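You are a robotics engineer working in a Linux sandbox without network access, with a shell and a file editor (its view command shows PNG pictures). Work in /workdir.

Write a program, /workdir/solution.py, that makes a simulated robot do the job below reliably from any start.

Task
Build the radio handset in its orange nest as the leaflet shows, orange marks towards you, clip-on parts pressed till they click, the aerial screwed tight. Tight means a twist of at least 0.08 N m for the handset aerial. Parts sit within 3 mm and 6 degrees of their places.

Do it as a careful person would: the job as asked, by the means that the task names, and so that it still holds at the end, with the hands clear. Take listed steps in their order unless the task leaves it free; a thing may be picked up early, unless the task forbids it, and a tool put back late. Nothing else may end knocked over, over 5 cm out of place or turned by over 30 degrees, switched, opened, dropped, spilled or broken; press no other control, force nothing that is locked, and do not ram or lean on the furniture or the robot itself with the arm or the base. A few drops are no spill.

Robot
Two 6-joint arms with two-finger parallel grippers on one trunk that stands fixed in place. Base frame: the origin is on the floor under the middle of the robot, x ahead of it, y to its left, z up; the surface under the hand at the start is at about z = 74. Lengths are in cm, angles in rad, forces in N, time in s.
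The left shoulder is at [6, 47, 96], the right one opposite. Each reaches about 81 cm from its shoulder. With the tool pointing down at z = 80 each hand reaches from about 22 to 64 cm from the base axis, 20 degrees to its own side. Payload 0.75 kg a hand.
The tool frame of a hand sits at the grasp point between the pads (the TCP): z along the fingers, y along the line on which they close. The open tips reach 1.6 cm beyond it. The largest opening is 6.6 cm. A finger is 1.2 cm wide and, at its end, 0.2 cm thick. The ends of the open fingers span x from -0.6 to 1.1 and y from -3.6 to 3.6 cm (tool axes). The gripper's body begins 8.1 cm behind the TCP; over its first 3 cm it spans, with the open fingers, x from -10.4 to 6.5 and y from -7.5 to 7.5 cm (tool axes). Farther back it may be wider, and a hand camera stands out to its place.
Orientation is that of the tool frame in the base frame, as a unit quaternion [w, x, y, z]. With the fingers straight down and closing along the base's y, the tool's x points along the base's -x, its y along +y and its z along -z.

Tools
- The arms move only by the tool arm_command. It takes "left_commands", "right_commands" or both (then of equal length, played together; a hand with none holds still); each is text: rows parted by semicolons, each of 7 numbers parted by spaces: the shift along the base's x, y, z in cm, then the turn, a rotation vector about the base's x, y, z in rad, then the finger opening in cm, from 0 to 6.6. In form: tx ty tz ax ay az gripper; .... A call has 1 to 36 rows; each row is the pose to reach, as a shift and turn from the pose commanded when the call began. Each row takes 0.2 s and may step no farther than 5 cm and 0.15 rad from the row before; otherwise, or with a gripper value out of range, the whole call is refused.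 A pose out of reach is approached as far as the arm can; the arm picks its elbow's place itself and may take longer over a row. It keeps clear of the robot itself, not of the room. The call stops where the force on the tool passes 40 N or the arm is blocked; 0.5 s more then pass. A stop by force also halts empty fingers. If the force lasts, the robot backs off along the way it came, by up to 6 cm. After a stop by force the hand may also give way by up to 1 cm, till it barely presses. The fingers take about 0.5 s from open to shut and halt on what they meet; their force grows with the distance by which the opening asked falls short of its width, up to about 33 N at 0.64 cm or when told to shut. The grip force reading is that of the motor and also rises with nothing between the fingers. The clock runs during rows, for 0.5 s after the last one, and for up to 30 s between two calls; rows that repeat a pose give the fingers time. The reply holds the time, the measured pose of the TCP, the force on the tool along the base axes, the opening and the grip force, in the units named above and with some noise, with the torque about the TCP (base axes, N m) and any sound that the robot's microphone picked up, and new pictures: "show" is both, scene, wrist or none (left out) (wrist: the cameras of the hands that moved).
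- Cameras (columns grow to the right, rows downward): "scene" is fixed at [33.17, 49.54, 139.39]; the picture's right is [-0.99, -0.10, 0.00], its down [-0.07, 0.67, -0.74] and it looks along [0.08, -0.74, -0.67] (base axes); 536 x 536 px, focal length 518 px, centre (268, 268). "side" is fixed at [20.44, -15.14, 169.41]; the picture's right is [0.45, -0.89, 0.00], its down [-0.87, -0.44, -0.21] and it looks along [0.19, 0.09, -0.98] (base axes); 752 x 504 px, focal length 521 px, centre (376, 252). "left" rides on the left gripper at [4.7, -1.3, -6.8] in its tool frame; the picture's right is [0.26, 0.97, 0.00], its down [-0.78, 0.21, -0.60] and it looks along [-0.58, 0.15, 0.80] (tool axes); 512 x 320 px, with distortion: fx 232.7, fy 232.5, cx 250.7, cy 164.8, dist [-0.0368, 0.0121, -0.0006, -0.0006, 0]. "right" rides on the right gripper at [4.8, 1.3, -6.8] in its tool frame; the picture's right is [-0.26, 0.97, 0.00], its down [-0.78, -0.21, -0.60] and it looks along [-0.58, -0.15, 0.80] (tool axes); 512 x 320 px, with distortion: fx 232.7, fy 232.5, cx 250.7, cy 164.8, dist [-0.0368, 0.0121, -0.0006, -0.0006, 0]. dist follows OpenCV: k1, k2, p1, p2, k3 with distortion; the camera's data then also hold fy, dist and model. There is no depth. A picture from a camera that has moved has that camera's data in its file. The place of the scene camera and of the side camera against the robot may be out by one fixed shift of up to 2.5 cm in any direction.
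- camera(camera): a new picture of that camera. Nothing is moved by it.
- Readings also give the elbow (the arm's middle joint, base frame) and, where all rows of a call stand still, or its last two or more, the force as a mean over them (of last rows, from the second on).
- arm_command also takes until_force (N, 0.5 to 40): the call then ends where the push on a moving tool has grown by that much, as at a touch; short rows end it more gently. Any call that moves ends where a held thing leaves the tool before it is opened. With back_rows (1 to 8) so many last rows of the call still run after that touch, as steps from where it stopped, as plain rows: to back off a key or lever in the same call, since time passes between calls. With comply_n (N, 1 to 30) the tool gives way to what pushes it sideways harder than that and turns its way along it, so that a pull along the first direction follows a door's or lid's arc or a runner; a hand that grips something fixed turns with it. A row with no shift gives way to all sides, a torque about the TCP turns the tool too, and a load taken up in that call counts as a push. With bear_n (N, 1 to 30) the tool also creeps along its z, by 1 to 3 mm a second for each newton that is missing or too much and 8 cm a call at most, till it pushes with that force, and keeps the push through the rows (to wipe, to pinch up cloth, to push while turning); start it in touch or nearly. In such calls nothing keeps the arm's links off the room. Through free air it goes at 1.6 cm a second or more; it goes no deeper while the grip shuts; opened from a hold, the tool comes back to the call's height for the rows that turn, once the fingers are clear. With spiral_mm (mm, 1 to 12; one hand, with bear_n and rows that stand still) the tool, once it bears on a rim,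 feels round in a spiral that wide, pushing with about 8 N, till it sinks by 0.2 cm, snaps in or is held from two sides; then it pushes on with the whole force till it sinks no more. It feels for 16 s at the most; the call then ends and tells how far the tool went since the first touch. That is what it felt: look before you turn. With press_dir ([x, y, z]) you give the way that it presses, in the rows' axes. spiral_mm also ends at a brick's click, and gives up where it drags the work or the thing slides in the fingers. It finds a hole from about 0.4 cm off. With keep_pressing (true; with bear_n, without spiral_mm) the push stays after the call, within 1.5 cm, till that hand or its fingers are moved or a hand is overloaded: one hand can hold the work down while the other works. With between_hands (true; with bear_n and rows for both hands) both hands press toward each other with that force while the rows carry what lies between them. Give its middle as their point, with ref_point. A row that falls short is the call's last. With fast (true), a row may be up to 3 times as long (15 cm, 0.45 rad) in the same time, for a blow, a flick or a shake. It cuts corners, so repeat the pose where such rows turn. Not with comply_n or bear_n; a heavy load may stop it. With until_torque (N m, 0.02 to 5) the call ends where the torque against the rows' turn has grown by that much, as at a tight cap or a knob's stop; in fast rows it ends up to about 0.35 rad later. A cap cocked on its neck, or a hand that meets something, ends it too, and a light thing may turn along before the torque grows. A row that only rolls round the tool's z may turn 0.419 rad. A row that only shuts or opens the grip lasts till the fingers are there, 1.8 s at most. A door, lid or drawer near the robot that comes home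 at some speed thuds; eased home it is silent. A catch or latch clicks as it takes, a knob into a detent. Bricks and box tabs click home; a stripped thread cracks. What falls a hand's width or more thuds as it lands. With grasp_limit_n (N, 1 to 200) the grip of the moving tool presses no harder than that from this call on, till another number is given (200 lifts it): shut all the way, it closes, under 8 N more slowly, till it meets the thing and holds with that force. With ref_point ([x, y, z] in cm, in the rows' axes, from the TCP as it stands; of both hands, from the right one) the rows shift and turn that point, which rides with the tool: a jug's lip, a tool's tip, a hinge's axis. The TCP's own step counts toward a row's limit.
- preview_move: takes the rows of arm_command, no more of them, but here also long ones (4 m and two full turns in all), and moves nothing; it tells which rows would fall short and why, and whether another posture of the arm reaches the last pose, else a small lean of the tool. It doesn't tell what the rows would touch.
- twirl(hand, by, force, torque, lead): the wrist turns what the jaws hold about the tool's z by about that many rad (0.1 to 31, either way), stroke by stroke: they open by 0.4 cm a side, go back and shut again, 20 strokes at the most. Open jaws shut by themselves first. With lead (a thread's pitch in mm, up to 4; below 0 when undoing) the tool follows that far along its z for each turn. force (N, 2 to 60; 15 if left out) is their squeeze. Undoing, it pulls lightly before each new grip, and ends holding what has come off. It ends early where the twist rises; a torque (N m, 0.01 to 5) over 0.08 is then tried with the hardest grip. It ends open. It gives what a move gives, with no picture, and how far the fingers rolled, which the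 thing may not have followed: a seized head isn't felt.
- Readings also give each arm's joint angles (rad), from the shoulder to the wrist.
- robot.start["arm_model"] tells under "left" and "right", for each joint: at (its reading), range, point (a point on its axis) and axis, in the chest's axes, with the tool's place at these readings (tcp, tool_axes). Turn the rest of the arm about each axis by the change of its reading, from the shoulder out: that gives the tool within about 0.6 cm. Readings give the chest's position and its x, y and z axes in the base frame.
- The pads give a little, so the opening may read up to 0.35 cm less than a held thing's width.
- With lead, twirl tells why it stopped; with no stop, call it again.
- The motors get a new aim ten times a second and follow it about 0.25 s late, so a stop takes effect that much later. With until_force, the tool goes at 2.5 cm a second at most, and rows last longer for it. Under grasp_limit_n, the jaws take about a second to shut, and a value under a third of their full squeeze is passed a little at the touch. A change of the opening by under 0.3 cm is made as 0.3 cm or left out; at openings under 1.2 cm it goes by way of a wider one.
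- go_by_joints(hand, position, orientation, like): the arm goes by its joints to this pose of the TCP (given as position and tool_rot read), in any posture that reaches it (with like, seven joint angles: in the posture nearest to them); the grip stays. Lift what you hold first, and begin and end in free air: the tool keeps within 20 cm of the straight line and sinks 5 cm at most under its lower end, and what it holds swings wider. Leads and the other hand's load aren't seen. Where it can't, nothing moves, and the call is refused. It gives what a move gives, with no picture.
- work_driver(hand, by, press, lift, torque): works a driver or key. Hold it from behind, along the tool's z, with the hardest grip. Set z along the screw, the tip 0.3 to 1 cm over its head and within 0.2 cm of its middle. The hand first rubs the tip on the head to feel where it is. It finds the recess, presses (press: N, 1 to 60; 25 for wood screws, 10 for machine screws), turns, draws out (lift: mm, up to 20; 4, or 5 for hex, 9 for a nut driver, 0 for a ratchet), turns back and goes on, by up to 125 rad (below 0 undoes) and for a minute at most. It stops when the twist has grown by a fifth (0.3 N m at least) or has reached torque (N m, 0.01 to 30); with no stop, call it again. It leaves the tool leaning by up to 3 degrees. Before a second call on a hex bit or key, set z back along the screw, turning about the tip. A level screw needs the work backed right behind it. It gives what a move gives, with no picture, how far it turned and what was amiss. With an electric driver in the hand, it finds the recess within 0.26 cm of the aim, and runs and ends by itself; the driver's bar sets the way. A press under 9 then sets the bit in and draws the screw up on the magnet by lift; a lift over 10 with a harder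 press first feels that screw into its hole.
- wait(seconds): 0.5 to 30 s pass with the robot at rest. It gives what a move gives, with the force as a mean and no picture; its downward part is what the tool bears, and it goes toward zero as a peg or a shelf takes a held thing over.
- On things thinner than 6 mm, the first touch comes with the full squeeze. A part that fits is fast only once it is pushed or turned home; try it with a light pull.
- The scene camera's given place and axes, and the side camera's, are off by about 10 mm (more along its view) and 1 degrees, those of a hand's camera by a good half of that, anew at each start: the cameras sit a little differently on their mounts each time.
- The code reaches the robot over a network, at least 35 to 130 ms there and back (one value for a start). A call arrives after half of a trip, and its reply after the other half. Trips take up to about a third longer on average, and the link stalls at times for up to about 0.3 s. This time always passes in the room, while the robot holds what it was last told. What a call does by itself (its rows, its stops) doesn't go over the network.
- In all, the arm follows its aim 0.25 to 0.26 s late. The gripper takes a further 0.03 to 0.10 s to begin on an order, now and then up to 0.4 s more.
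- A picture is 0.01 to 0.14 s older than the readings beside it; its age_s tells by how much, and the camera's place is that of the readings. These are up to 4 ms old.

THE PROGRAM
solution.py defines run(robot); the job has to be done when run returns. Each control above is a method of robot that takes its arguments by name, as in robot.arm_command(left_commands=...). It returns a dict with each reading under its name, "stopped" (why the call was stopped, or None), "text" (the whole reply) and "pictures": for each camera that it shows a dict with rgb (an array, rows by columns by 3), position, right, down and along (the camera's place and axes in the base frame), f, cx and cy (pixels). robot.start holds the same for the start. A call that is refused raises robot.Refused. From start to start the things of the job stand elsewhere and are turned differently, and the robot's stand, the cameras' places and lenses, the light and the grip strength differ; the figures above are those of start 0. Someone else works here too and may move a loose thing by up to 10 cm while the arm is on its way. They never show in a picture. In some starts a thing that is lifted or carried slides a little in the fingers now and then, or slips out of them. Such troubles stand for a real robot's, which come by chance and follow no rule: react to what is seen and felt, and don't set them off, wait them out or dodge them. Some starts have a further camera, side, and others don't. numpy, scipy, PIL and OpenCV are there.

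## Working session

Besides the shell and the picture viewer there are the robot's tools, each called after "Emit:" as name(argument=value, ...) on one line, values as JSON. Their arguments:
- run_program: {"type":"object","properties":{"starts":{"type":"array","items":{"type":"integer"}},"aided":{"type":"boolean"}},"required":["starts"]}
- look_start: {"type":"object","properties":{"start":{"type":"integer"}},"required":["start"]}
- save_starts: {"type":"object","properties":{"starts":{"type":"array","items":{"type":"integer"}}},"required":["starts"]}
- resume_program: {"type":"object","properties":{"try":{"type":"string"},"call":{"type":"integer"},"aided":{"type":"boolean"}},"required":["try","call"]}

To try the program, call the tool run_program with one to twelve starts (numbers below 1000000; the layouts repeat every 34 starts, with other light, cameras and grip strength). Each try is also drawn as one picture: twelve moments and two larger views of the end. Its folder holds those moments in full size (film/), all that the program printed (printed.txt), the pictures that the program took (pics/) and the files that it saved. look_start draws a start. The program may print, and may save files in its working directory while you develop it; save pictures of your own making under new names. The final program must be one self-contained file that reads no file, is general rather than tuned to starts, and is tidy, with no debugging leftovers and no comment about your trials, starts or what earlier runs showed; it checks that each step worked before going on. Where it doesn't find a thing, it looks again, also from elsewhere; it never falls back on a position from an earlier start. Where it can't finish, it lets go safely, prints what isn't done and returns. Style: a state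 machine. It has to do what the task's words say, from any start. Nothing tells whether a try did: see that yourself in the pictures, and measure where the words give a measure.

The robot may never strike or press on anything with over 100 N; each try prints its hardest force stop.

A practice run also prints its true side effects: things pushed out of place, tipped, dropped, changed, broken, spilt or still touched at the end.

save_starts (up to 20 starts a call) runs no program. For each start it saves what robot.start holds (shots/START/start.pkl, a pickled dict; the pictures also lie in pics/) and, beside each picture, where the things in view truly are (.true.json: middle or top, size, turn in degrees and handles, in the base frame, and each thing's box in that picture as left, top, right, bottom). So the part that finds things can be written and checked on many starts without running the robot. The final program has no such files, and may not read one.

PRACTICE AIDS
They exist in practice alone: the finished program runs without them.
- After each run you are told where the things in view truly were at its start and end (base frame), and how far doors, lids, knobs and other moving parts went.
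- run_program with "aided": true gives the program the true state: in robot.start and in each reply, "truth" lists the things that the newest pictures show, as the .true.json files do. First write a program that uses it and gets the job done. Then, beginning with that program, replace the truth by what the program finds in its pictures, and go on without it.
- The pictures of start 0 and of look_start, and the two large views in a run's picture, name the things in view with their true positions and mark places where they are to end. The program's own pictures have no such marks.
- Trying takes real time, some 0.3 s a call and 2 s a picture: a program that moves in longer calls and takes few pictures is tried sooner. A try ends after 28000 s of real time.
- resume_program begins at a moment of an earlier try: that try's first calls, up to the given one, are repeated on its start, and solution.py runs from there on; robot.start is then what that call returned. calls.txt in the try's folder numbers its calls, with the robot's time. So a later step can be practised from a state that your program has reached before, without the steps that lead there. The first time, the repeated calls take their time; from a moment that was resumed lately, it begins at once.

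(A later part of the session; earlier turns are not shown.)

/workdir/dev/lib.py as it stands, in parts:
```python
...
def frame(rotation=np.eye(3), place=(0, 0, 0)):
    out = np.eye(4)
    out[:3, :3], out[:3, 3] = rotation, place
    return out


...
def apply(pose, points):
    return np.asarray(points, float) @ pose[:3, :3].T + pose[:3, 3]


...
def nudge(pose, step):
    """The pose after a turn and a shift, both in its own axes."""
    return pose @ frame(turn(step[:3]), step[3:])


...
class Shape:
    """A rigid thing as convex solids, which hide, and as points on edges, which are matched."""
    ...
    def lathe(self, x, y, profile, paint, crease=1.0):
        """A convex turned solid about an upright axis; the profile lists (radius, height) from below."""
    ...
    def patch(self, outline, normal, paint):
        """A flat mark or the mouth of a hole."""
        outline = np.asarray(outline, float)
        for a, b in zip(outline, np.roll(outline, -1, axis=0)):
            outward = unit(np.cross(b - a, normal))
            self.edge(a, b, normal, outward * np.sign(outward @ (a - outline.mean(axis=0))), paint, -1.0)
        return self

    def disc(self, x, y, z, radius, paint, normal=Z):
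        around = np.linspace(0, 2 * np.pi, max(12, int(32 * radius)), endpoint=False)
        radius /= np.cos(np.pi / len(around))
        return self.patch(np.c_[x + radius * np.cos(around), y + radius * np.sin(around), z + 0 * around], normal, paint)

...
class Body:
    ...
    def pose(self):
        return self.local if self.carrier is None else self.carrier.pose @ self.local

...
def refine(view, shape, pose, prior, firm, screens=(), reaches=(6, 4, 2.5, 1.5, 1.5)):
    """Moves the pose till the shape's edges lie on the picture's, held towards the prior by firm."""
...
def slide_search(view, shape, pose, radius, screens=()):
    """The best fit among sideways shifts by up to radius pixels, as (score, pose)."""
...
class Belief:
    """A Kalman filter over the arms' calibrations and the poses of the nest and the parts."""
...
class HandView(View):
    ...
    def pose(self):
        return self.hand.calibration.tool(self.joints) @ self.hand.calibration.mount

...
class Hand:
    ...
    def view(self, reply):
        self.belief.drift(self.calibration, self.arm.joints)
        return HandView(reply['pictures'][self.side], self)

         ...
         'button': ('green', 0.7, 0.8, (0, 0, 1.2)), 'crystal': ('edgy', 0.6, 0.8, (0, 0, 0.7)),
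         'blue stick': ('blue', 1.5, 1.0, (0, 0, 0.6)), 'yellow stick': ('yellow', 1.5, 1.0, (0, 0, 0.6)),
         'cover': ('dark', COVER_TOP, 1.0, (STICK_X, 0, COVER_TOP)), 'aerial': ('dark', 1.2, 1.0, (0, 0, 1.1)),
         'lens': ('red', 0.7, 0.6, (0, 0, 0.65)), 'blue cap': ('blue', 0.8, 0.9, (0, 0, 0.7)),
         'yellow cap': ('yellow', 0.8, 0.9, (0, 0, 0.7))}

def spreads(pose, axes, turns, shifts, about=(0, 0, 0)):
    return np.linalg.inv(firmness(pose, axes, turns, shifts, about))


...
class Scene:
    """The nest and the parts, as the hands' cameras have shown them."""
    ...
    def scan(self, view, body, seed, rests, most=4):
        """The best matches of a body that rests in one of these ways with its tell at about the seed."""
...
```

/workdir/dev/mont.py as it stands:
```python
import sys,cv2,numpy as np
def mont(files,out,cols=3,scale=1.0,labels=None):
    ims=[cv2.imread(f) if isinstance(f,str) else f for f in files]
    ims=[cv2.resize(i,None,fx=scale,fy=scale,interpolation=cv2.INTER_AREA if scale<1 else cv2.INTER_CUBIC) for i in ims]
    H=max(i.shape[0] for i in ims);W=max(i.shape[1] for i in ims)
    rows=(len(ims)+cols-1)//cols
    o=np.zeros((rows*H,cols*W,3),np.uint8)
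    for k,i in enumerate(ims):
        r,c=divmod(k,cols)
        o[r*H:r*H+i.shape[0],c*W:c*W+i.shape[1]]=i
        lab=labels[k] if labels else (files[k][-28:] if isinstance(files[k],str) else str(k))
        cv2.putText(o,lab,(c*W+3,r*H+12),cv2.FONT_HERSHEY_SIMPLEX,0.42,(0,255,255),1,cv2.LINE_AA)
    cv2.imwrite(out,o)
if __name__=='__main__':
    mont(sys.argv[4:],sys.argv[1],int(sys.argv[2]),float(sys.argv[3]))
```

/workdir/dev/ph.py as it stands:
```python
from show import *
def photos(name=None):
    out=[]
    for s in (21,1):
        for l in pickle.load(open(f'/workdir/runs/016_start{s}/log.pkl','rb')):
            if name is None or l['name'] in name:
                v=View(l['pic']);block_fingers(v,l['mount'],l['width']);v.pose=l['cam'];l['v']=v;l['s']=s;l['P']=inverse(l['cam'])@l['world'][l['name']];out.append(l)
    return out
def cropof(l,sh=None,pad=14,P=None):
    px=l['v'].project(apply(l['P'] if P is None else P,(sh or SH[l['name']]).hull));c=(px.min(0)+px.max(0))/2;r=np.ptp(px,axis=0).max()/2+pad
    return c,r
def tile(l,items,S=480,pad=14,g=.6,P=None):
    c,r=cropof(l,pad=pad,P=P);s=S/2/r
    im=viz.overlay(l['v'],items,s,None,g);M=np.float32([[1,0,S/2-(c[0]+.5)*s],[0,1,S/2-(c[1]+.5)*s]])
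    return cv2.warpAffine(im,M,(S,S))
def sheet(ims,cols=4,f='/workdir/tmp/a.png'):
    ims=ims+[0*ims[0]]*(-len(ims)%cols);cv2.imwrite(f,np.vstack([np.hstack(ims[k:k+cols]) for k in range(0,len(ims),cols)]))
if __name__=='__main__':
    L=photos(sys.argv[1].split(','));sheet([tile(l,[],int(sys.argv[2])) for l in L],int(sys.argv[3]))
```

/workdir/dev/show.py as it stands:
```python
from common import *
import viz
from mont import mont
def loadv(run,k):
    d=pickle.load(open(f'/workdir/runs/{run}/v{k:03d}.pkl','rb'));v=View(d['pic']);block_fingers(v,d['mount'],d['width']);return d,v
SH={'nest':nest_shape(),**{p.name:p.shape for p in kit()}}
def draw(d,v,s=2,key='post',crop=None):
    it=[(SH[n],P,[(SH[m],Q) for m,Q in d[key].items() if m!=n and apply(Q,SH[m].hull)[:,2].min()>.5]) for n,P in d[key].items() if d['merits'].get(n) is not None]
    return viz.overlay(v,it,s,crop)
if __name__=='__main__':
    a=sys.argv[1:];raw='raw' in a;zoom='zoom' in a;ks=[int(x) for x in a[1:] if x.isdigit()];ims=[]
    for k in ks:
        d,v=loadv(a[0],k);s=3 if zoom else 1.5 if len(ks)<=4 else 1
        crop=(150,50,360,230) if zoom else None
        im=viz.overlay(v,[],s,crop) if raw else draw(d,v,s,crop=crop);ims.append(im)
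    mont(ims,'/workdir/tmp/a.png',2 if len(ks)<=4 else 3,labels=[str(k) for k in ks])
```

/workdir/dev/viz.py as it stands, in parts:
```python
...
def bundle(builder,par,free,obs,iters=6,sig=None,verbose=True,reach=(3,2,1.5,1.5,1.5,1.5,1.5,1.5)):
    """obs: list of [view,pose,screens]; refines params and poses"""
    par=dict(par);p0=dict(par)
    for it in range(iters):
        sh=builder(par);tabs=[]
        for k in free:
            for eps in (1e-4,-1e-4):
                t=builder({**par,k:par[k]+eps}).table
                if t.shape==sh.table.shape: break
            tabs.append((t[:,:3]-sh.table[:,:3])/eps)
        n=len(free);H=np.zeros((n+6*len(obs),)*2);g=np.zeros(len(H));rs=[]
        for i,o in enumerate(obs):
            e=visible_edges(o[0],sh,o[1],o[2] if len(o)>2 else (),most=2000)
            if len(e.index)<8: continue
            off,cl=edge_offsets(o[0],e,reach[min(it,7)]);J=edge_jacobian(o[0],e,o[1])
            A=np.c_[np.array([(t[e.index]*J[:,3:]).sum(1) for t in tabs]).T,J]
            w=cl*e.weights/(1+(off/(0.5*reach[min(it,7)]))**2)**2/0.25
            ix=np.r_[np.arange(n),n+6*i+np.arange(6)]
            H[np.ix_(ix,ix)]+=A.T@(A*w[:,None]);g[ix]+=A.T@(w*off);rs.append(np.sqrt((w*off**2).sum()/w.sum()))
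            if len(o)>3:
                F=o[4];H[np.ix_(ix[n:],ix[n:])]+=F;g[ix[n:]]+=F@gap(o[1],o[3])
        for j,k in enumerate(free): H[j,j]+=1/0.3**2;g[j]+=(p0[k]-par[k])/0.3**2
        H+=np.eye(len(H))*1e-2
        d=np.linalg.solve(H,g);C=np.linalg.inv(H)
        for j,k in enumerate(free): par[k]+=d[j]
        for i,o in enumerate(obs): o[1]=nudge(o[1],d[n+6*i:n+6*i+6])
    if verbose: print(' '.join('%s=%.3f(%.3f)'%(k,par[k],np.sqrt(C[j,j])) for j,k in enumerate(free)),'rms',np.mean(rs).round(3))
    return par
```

View /workdir/tmp/b.png

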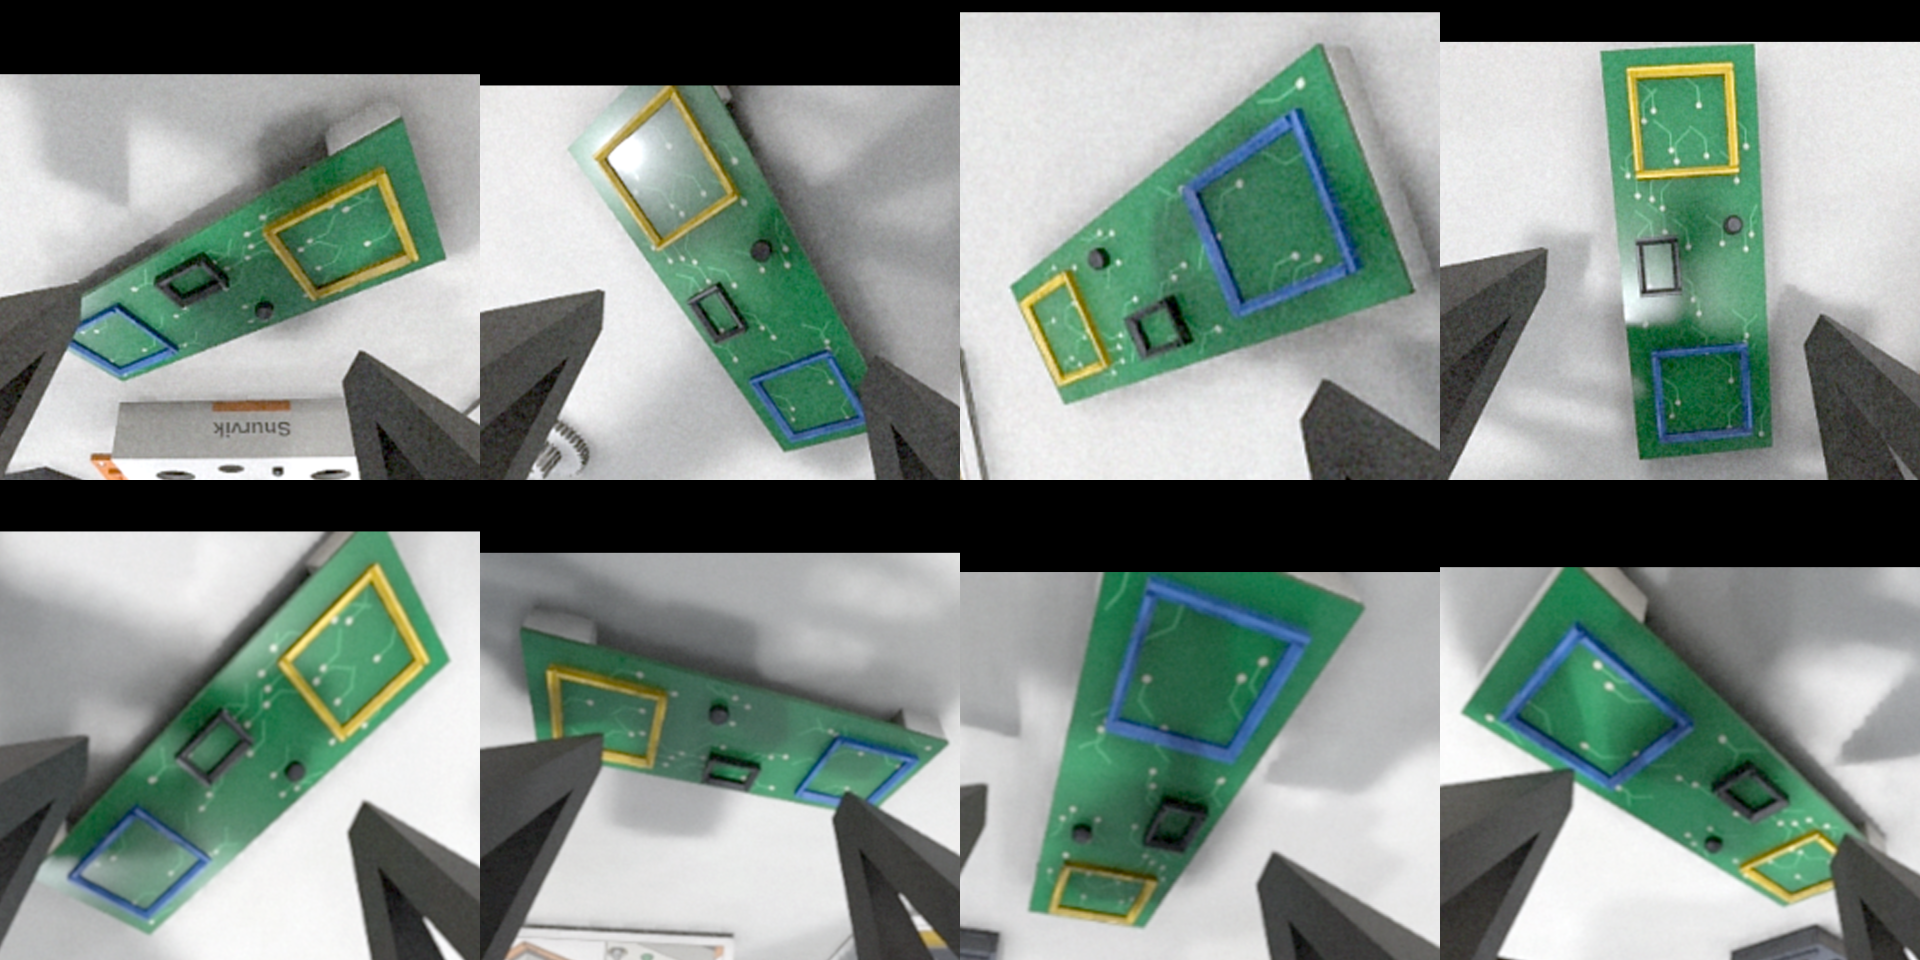

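View /workdir/tmp/c.png

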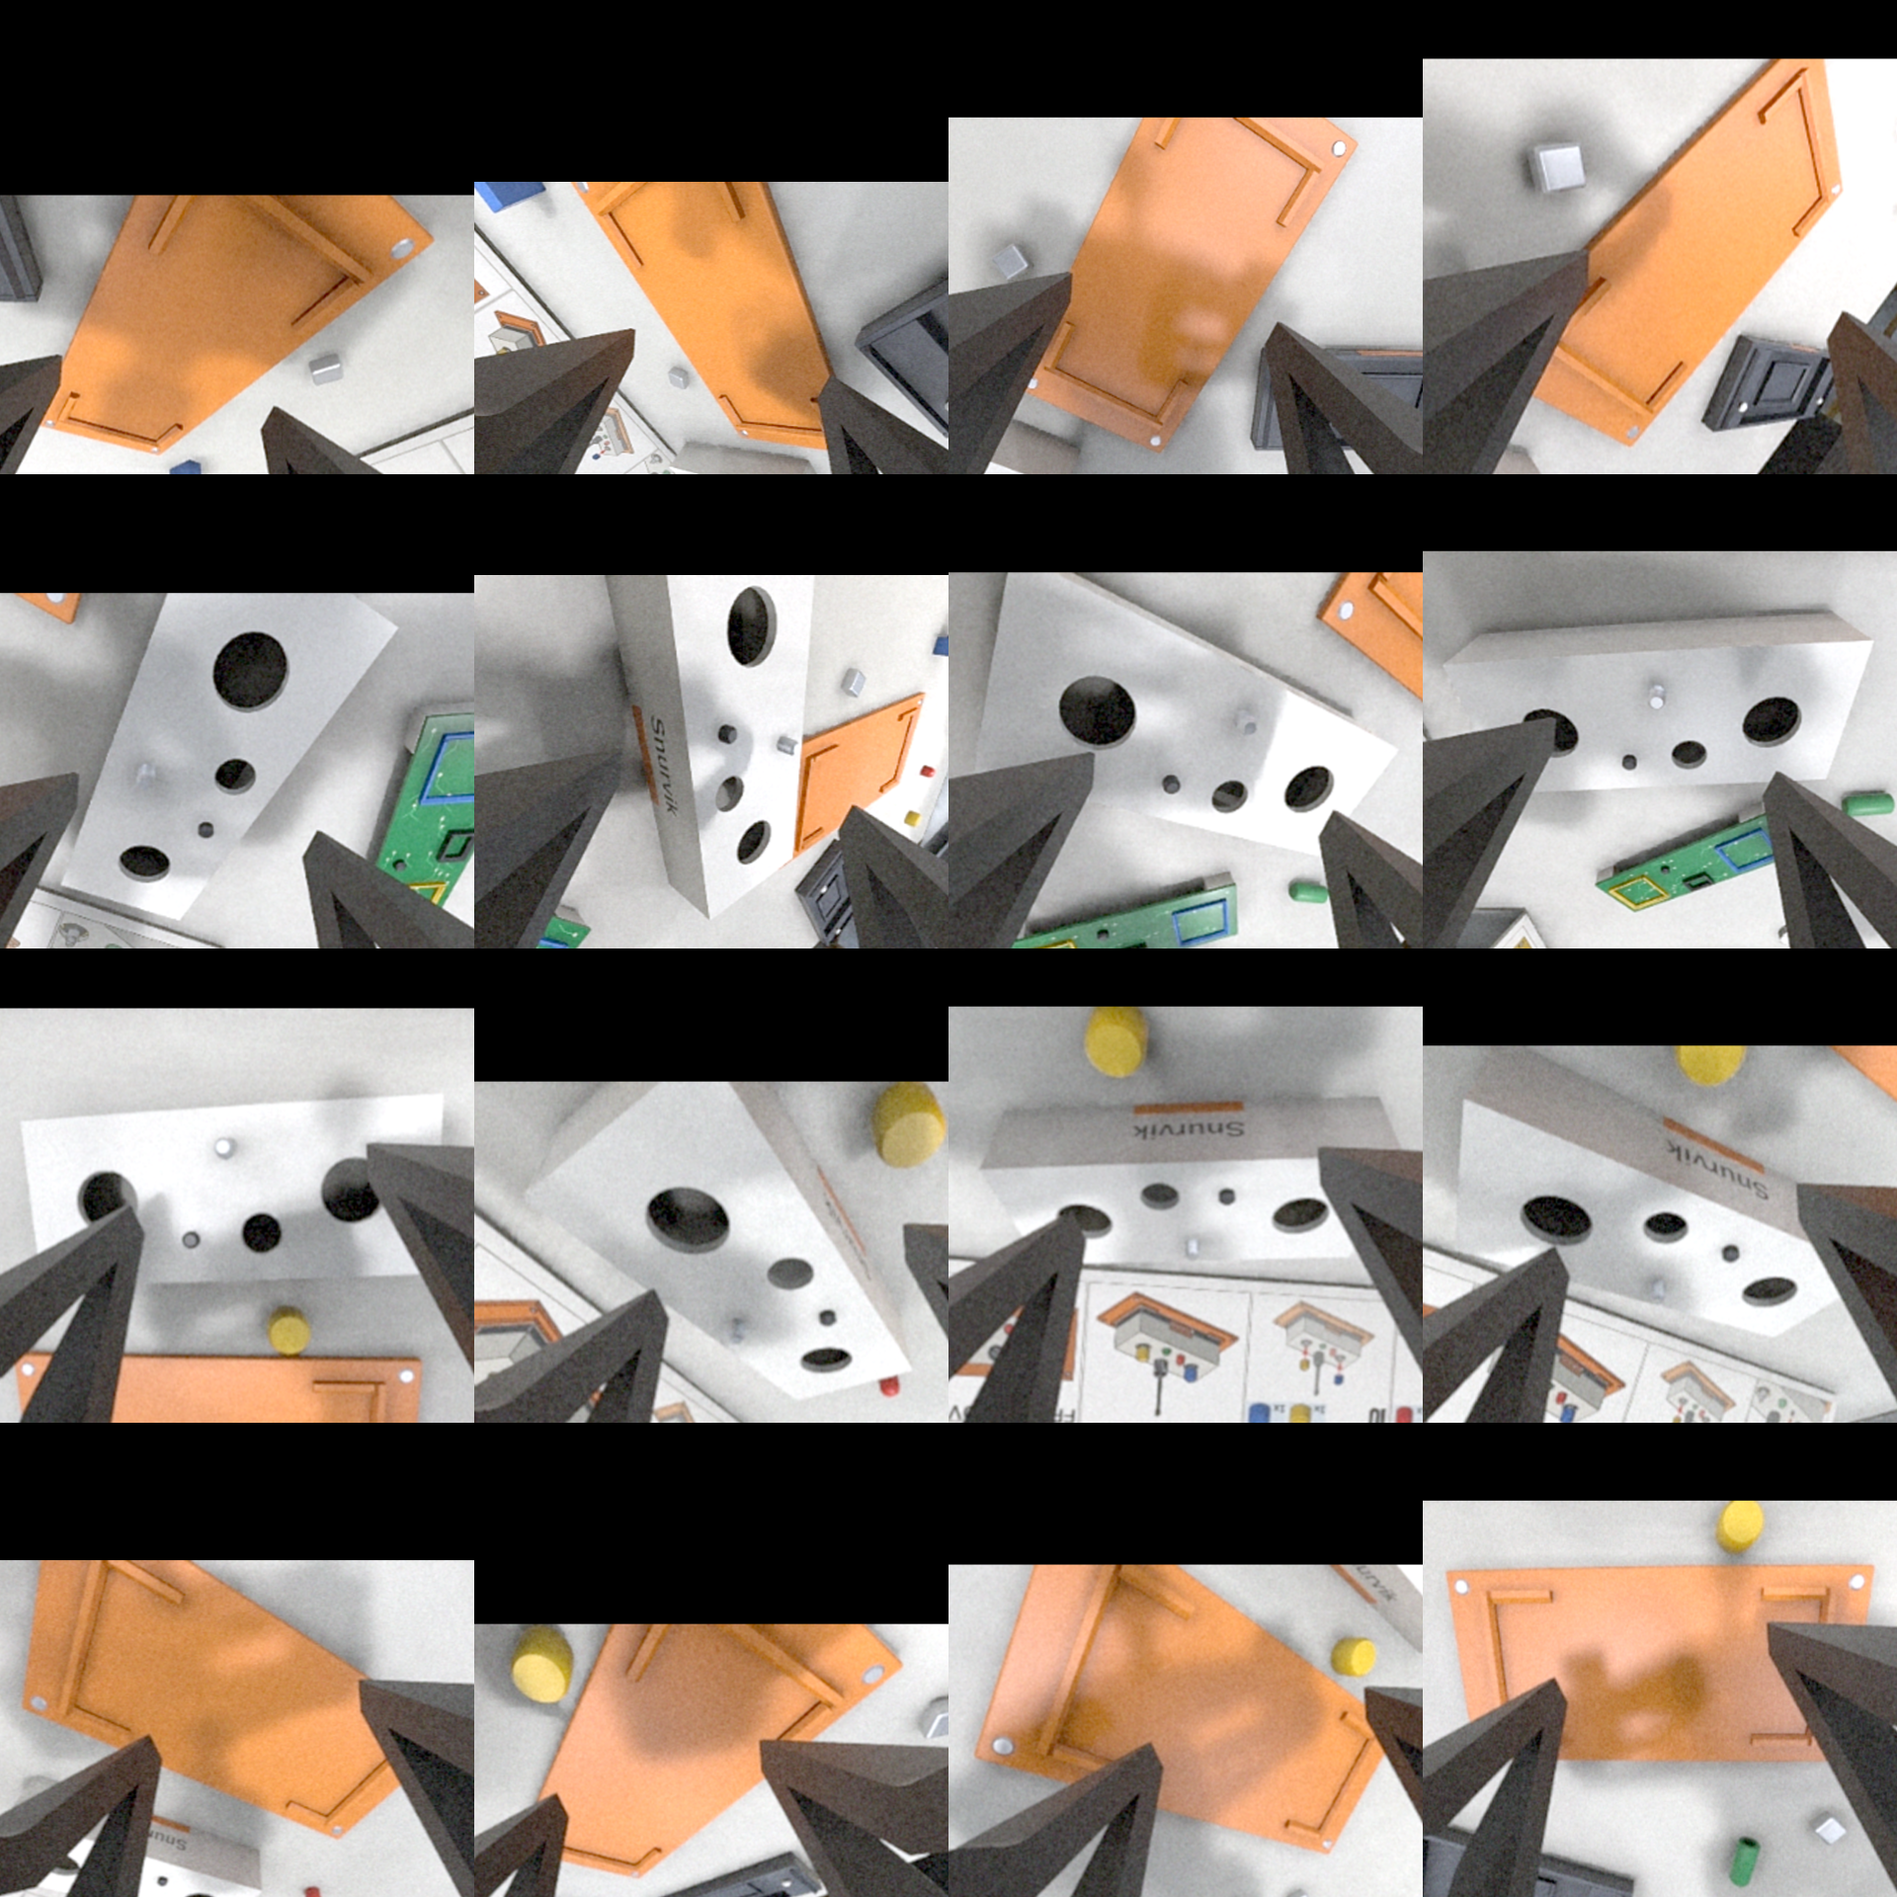

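View /workdir/tmp/a.png

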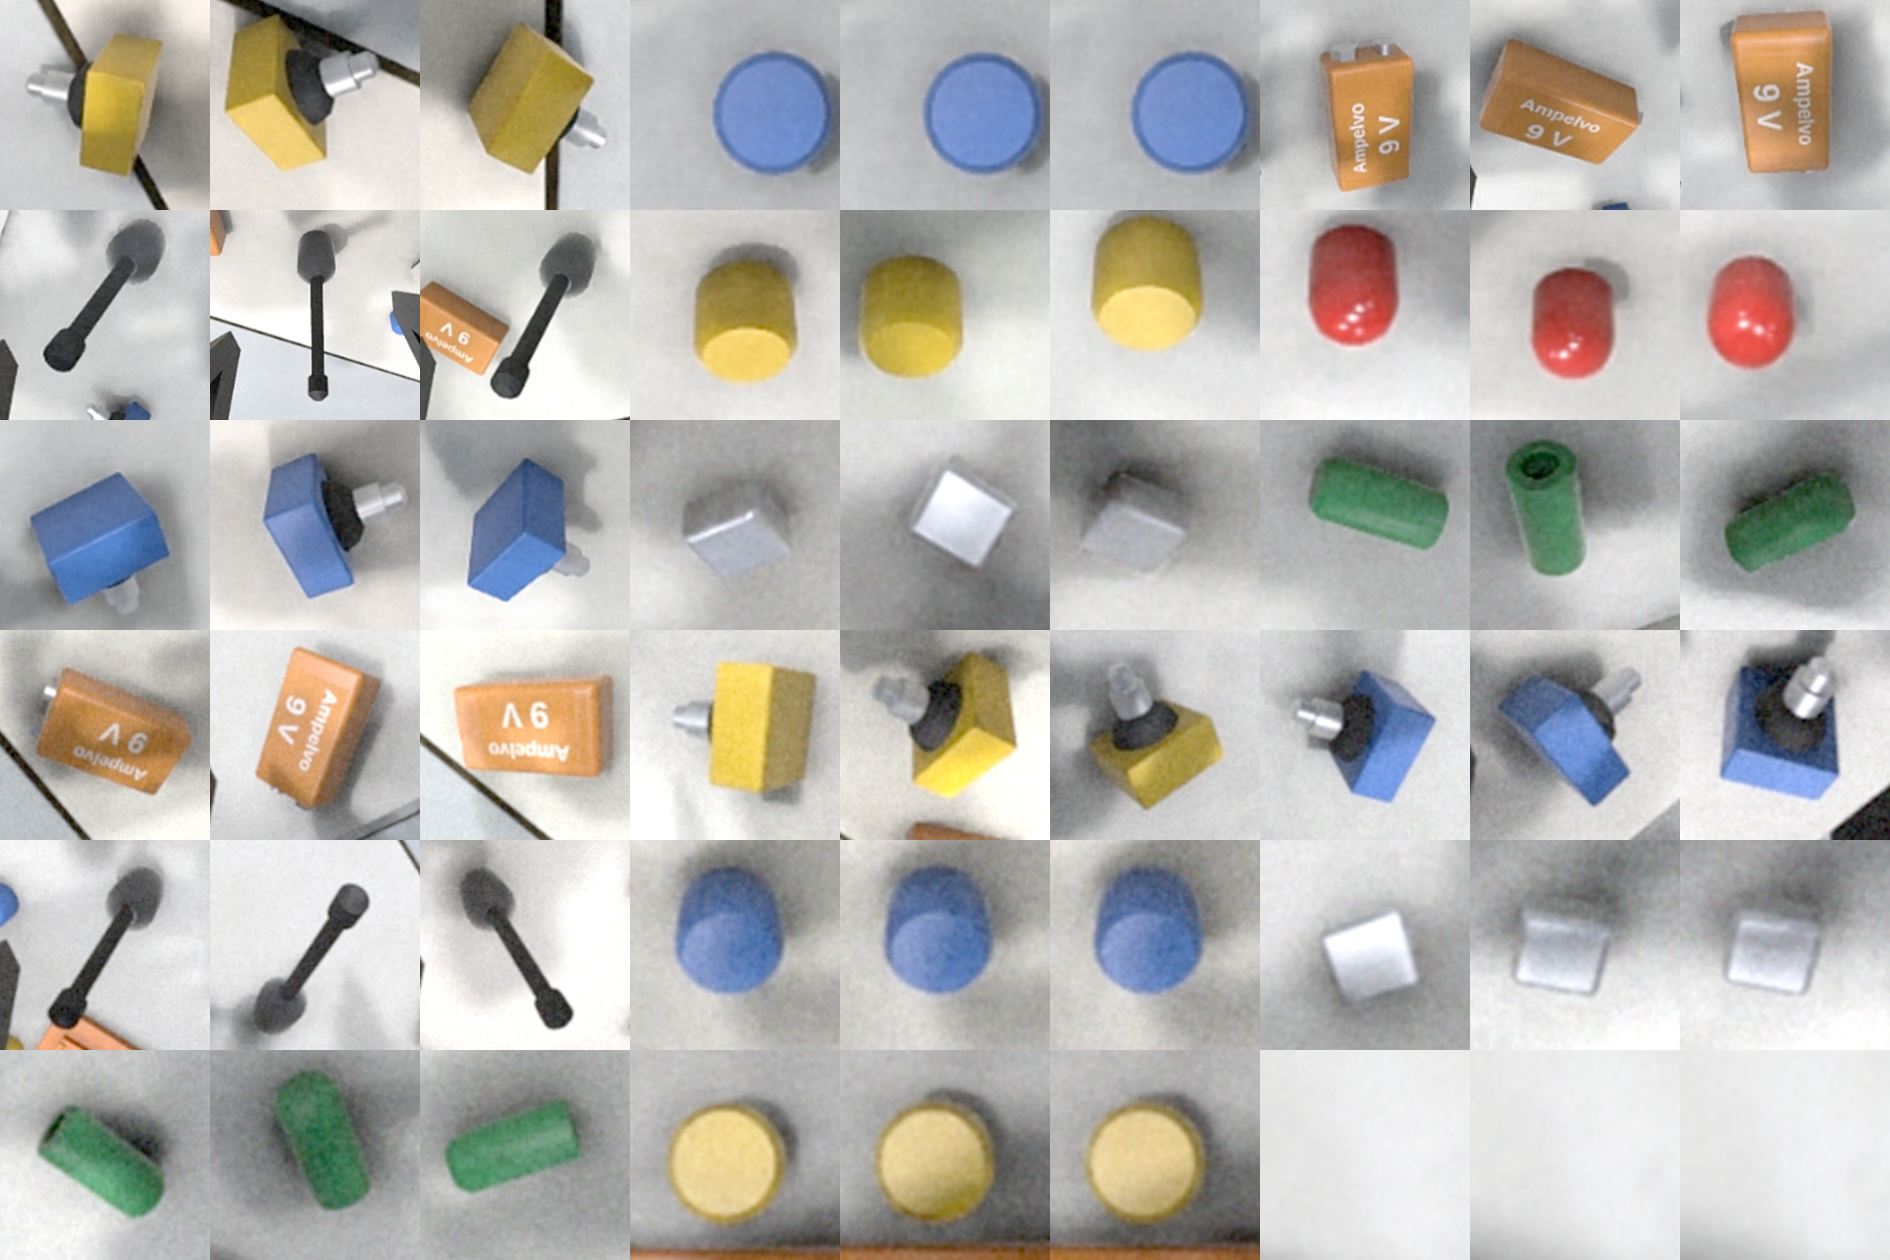

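```bash
cd /workdir/dev; export OPENBLAS_NUM_THREADS=1; cat > m5.py <<'E'
from ph import *
P={}
P['board']=dict(b0=1.07,b1=1.2,fx=4.2,fa=1.35,ft=.21,fh=.27,cx=0,cy=1.1,ca=.67,cb=.42,ct=.22,ch=.31,px=1.1,py=-1.3,pr=.3,ph=.28,l0=4.84,l1=6.4,ly=2.25)
P['cover']=dict(h=3.2,hx=4.2,hy=0,hr=1.075,bx=1.1,by=-1.3,br=.7,lx=-1.3,ly=-1.4,lr=.29,lh=.3,ax=0,ay=1.5,ar=.23,ah=.8,mx=1.6,m0=.03,m1=.65)
P['case']=dict(f=.2,h=1.2,t=.25,e0=4.7,px=5.65,py=1.25,pr=.3,ph=.2,ba=2.45,bb=1.35,bt=.2,bh=.3,mx=1.8,m0=.38,m1=1.08,l0=6.45,l1=6.65,ly=2.55,lh=1.6)
P['nest']=dict(z=.4,a=9.2,b=4.37,sx=8.6,sy=3.71,sh=.02,sr=.27,g0=4.67,f0=7.1,f1=7.45,y0=2.96,y1=3.33,fh=.3,y2=3.33)
P['battery']=dict(a0=2.4,a1=2.03,b=1.27,z0=.03,h=1.67,ty=.62,r1=.35,r2=.27)
P['stick']=dict(a=1.3,h=1.25,r0=.94,r1=.6,h1=1.87,r2=.44,h2=2.6,r3=.29,h3=3.1)
P['cap']=dict(r=.89,h0=1.15,r1=.8,h=1.36)
P['lens']=dict(r=.6,h0=.8,r1=.47,h1=1.13,r2=.2,h=1.33)
P['button']=dict(r=.59,h0=2.15,r1=.43,h=2.48,b=.38)
P['aerial']=dict(r=.95,h0=1.95,h1=2.62,r1=.28,h2=8.14,r2=.37,h=8.95)
P['crystal']=dict(a=.65,b=.4,h=1.4)
def mark(s,p): return s.patch([(x,-2.91,z) for x,z in((-p['mx'],p['m0']),(p['mx'],p['m0']),(p['mx'],p['m1']),(-p['mx'],p['m1']))],-Y,'orange')
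def case(p):
    s=Shape().box((-7,7),(-2.9,2.9),(0,p['f']),None);t=p['t']
    s.box((-7,7),(-2.9,2.9),(0,p['h']),'dark',solid=False)
    s.rim(0,0,p['e0'],2.9-t,t,(p['f'],p['h']),None)
    s.box((-p['e0'],p['e0']),(t-2.9,2.9-t),(p['f'],p['h']),'plain',solid=False)
    for k in(-1,1):
        s.box((k*p['e0'],k*7),(-2.9,2.9),(0,p['h']),None)
        s.box((k*p['l0'],k*p['l1']),(-p['ly'],p['ly']),(p['h'],p['lh']),'plain')
        s.lathe(k*p['px'],p['py'],[(p['pr'],p['h']),(p['pr'],p['h']+p['ph'])],'light')
    s.rim(0,0,p['ba'],p['bb'],p['bt'],(p['f'],p['f']+p['bh']),'plain')
    return mark(s,p)
def nest(p):
    s=Shape().box((-p['a'],p['a']),(-p['b'],p['b']),(0,p['z']),'orange');f=(p['z'],p['z']+p['fh'])
    for i in (-1,1):
        s.box((i*p['f0'],i*p['f1']),(-p['y2'],p['y2']),f,'plain',.6)
        for j in (-1,1):
            s.box((i*p['g0'],i*p['f0']),(j*p['y0'],j*p['y1']),f,'plain',.6);s.disc(i*p['sx'],j*p['sy'],p['z']+p['sh'],p['sr'],'screw')
    return s
def board(p):
    top=p['b1'];s=Shape().box((-6.4,6.4),(-2.3,2.3),(p['b0'],top),'green')
    for k,paint in((-1,'blue'),(1,'yellow')):
        s.rim(k*p['fx'],0,p['fa'],p['fa'],p['ft'],(top,top+p['fh']),paint);s.box((k*p['l0'],k*p['l1']),(-p['ly'],p['ly']),(0,p['b0']),'plain')
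    s.rim(p['cx'],p['cy'],p['ca'],p['cb'],p['ct'],(top,top+p['ch']),'dark')
    return s.lathe(p['px'],p['py'],[(p['pr'],top),(p['pr'],top+p['ph'])],'dark')
def cover(p):
    top=p['h'];s=Shape().box((-7,7),(-2.9,2.9),(0,top),'plain')
    for x,y,r in((-p['hx'],p['hy'],p['hr']),(p['hx'],p['hy'],p['hr']),(p['bx'],p['by'],p['br'])): s.disc(x,y,top,r,'dark')
    s.lathe(p['lx'],p['ly'],[(p['lr'],top),(p['lr'],top+p['lh'])],'dark').lathe(p['ax'],p['ay'],[(p['ar'],top),(p['ar'],top+p['ah'])],'plain')
    return mark(s,p)
def battery(p):
    s=Shape().box((-p['a0'],p['a1']),(-p['b'],p['b']),(p['z0'],p['h']),'orange',.5)
    t=Shape().lathe(-.85,p['ty'],[(p['r1'],p['a1']),(p['r1'],2.4)],'plain').lathe(-.85,-p['ty'],[(p['r2'],p['a1']),(p['r2'],2.4)],'plain')
    return s.add(t,frame(ON_EDGE))
def stick(paint):
    def f(p):
        s=Shape().box((-p['a'],p['a']),(-p['a'],p['a']),(0,p['h']),paint,.6).lathe(0,0,[(p['r0'],p['h']),(p['r1'],p['h1'])],'dark',.5)
        return s.lathe(0,0,[(p['r2'],p['h1']),(p['r2'],p['h2'])],'plain',.5).lathe(0,0,[(p['r3'],p['h2']),(p['r3'],p['h3'])],'plain',.5)
    return f
def knob(paint):
    def f(p):
        s=Shape().lathe(0,0,[(p['r'],0),(p['r'],p['h0'])]+([(p['r1'],p['h1']),(p['r2'],p['h'])] if 'r2' in p else [(p['r1'],p['h'])]),paint,0)
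        return s.disc(0,0,0,p['b'],'dark',-Z) if 'b' in p else s
    return f
def aerial(p):
    s=Shape().lathe(0,0,[(p['r'],0),(p['r'],p['h0']),(p['r1'],p['h1'])],'dark',0)
    return s.lathe(0,0,[(p['r1'],p['h1']),(p['r1'],p['h2'])],'dark',0).lathe(0,0,[(p['r2'],p['h2']),(p['r2'],p['h'])],'dark',0)
def crystal(p): return Shape().box((-p['a'],p['a']),(-p['b'],p['b']),(0,p['h']),'plain',1)
B={'nest':('nest',nest),'case':('case',case),'board':('board',board),'cover':('cover',cover),'battery':('battery',battery),'blue stick':('stick',stick('blue')),'yellow stick':('stick',stick('yellow')),'blue cap':('cap',knob('blue')),'yellow cap':('cap',knob('yellow')),'lens':('lens',knob('red')),'button':('button',knob('green')),'aerial':('aerial',aerial),'crystal':('crystal',crystal)}
def init(l,sh,n=14):
    v=l['v'];P0=l['P'];rng=np.random.default_rng(0)
    if abs(l['world'][l['name']][2,2])<.5:
        sc=Scene(Belief());b=sc.named[l['name']];sc.nest.local=l['world']['nest'];sc.lying=lambda view,body,pose:spreads(pose,view.pose[:3,:3].T,(.02,.02,.1),(.2,.2,.15),body.shape.centre);sc.screens=lambda *a:[]
        P0=sc.scan(v,b,apply(l['world'][l['name']],TELLS[b.name][3]),b.rests[:1])[0][0].pose;n=4
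    cov=spreads(P0,v.pose[:3,:3].T,(.008,.008,.05),(.4,.4,.12),sh.centre);F=np.linalg.inv(cov)
    R=[refine(v,sh,slide_search(v,sh,nudge(P0,np.linalg.cholesky(cov)@rng.normal(size=6)*(k>0)),20)[1],P0,F,[],(7,5,3,2,1.5,1.5)) for k in range(n)]
    m=max(R,key=lambda m:m.count);return [v,m.pose,(),P0,F]
if __name__=='__main__':
    for n in sys.argv[1].split(','):
        k,f=B[n];L=[l for l in photos([n]) if not(n=='lens' and l['s']==1)];sh=f(P[k]);obs=[init(l,sh) for l in L];print(n)
        par=viz.bundle(f,P[k],list(P[k]),obs,8);sh=f(par)
        print(' share',[round(float(refine(o[0],sh,o[1],o[3],o[4],(),(1.5,)).share),2) for o in obs])
        print(' dz',[round(float((o[0].pose@o[1])[2,3]-(o[0].pose@o[3])[2,3]),2) for o in obs])
        sheet([tile(l,[(sh,o[1])],480,P=o[1],pad=6) for l,o in zip(L,obs)],4,f'/workdir/tmp/m_{n.replace(" ","")}.png')
E
time python3 m5.py case,nest,board,cover
```

```text
caseTraceback (most recent call last):
  File "/workdir/dev/m5.py", line 74, in <module>
    par=viz.bundle(f,P[k],list(P[k]),obs,8);sh=f(par)
  File "/workdir/dev/viz.py", line 46, in bundle
    tabs.append((t[:,:3]-sh.table[:,:3])/eps)
                 ~~~~~~~^~~~~~~~~~~~~~~
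ValueError: operands could not be broadcast together with shapes (1800,3) (1804,3) 

real	0m23.349s
user	0m14.360s
sys	0m0.392s
```

```bash
cd /workdir/dev; export OPENBLAS_NUM_THREADS=1; sed -i 's/par=dict(par);p0=dict(par)/par={k:x+np.random.uniform(-3e-3,3e-3) for k,x in par.items()};p0=dict(par)/' viz.py; (python3 m5.py battery,blue\ stick,yellow\ stick,blue\ cap,yellow\ cap,lens,button,aerial,crystal > ../tmp/m5b.txt 2>&1 &) ; time python3 m5.py case,nest,board,cover; cat ../tmp/m5b.txt
```

```text
case
f=0.270(0.005) h=1.078(0.004) t=0.275(0.002) e0=4.723(0.002) px=5.620(0.004) py=1.102(0.004) pr=0.288(0.003) ph=0.337(0.006) ba=2.463(0.002) bb=1.353(0.002) bt=0.248(0.002) bh=0.041(0.005) mx=2.022(0.008) m0=0.376(0.008) m1=1.058(0.007) l0=6.498(0.002) l1=6.657(0.003) ly=2.556(0.007) lh=1.415(0.006) rms 0.295
 share [0.8, 0.82, 0.79, 0.82, 0.84, 0.72, 0.7, 0.77]
 dz [-0.1, -0.09, -0.0, -0.13, -0.17, -0.15, 0.13, -0.24]
nest
z=0.484(0.008) a=9.109(0.029) b=4.334(0.014) sx=8.476(0.028) sy=3.679(0.013) sh=0.004(0.010) sr=0.277(0.004) g0=4.576(0.016) f0=7.014(0.023) f1=7.387(0.024) y0=2.933(0.010) y1=3.317(0.011) fh=0.265(0.004) y2=3.270(0.017) rms 0.249
 share [0.68, 0.8, 0.72, 0.76, 0.77, 0.8, 0.73, 0.75]
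 dz [0.19, -0.11, 0.01, 0.06, -0.04, 0.04, -0.17, -0.06]
board
b0=0.997(0.009) b1=1.166(0.009) fx=4.206(0.001) fa=1.371(0.001) ft=0.190(0.002) fh=0.293(0.003) cx=-0.000(0.003) cy=1.096(0.002) ca=0.674(0.003) cb=0.420(0.003) ct=0.223(0.003) ch=0.336(0.005) px=1.096(0.004) py=-1.307(0.004) pr=0.293(0.003) ph=0.274(0.007) l0=4.825(0.005) l1=6.414(0.002) ly=2.267(0.004) rms 0.294
 share [0.7, 0.73, 0.79, 0.79, 0.7, 0.69, 0.76, 0.69]
 dz [-0.27, -0.33, -0.37, -0.28, 0.05, -0.23, -0.06, 0.1]
cover
h=3.158(0.006) hx=4.205(0.002) hy=0.004(0.002) hr=1.078(0.001) bx=1.102(0.004) by=-1.300(0.004) br=0.697(0.003) lx=-1.304(0.004) ly=-1.398(0.004) lr=0.280(0.003) lh=0.284(0.007) ax=-0.003(0.005) ay=1.498(0.005) ar=0.186(0.003) ah=0.807(0.007) mx=1.783(0.022) m0=0.046(0.008) m1=0.663(0.008) rms 0.196
 share [0.87, 0.91, 0.85, 0.89, 0.91, 0.81, 0.8, 0.86]
 dz [-0.23, -0.27, -0.26, -0.25, -0.15, -0.02, -0.18, -0.08]
battery
a0=2.277(0.023) a1=2.053(0.007) b=1.231(0.006) z0=0.119(0.017) h=1.664(0.014) ty=0.648(0.008) r1=0.361(0.008) r2=0.277(0.013) rms 0.264
 share [0.76, 0.91, 0.86, 0.81, 0.86, 0.75]
 dz [-0.09, -0.02, 0.01, -0.04, 0.06, -0.04]
blue stick
a=1.285(0.006) h=1.255(0.007) r0=0.919(0.008) r1=0.495(0.010) h1=1.938(0.011) r2=0.461(0.004) h2=2.588(0.014) r3=0.298(0.005) h3=3.043(0.017) rms 0.244
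 share [0.94, 0.77, 0.89, 0.78, 0.71, 0.77]
 dz [0.05, 0.01, 0.01, -0.0, -0.09, 0.04]
yellow stick
a=1.285(0.006) h=1.262(0.007) r0=0.933(0.007) r1=0.502(0.009) h1=1.925(0.011) r2=0.454(0.004) h2=2.591(0.013) r3=0.305(0.005) h3=3.038(0.016) rms 0.244
 share [0.83, 0.84, 0.89, 0.85, 0.82, 0.79]
 dz [-0.11, 0.03, 0.04, 0.04, 0.05, -0.03]
blue cap
r=0.871(0.005) h0=1.122(0.036) r1=0.832(0.028) h=1.233(0.051) rms 0.146
 share [0.8, 0.84, 0.84, 0.94, 0.93, 0.94]
 dz [0.03, 0.02, 0.0, -0.03, -0.04, -0.04]
yellow cap
r=0.867(0.005) h0=1.096(0.024) r1=0.745(0.021) h=1.321(0.023) rms 0.162
 share [0.97, 0.98, 0.98, 0.79, 0.85, 0.8]
 dz [-0.11, -0.09, 0.01, -0.04, 0.11, 0.06]
lens
r=0.575(0.006) h0=0.866(0.034) r1=0.482(0.014) h1=1.128(0.022) r2=0.197(0.300) h=1.328(0.300) rms 0.124
 share [0.99, 0.98, 0.98]
 dz [0.04, -0.08, 0.01]
button
r=0.578(0.004) h0=2.265(0.019) r1=0.422(0.016) h=2.464(0.016) b=0.541(0.026) rms 0.262
 share [0.72, 0.79, 0.91, 0.87, 0.87, 0.93]
 dz [-0.07, 0.06, 0.01, -0.05, 0.04, 0.02]
aerial
r=0.958(0.005) h0=1.868(0.022) h1=2.566(0.026) r1=0.274(0.002) h2=7.983(0.038) r2=0.384(0.003) h=8.657(0.037) rms 0.256
 share [0.89, 0.84, 0.89, 0.91, 0.87, 0.81]
 dz [0.04, -0.02, 0.11, 0.02, -0.18, -0.02]
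crystal
a=0.630(0.004) b=0.363(0.008) h=1.407(0.011) rms 0.268
 share [0.53, 0.67, 0.61, 0.65, 0.71, 0.7]
 dz [0.09, 0.06, -0.02, -0.02, -0.08, -0.01]
real	3m21.157s
user	1m57.961s
sys	0m1.520s
```

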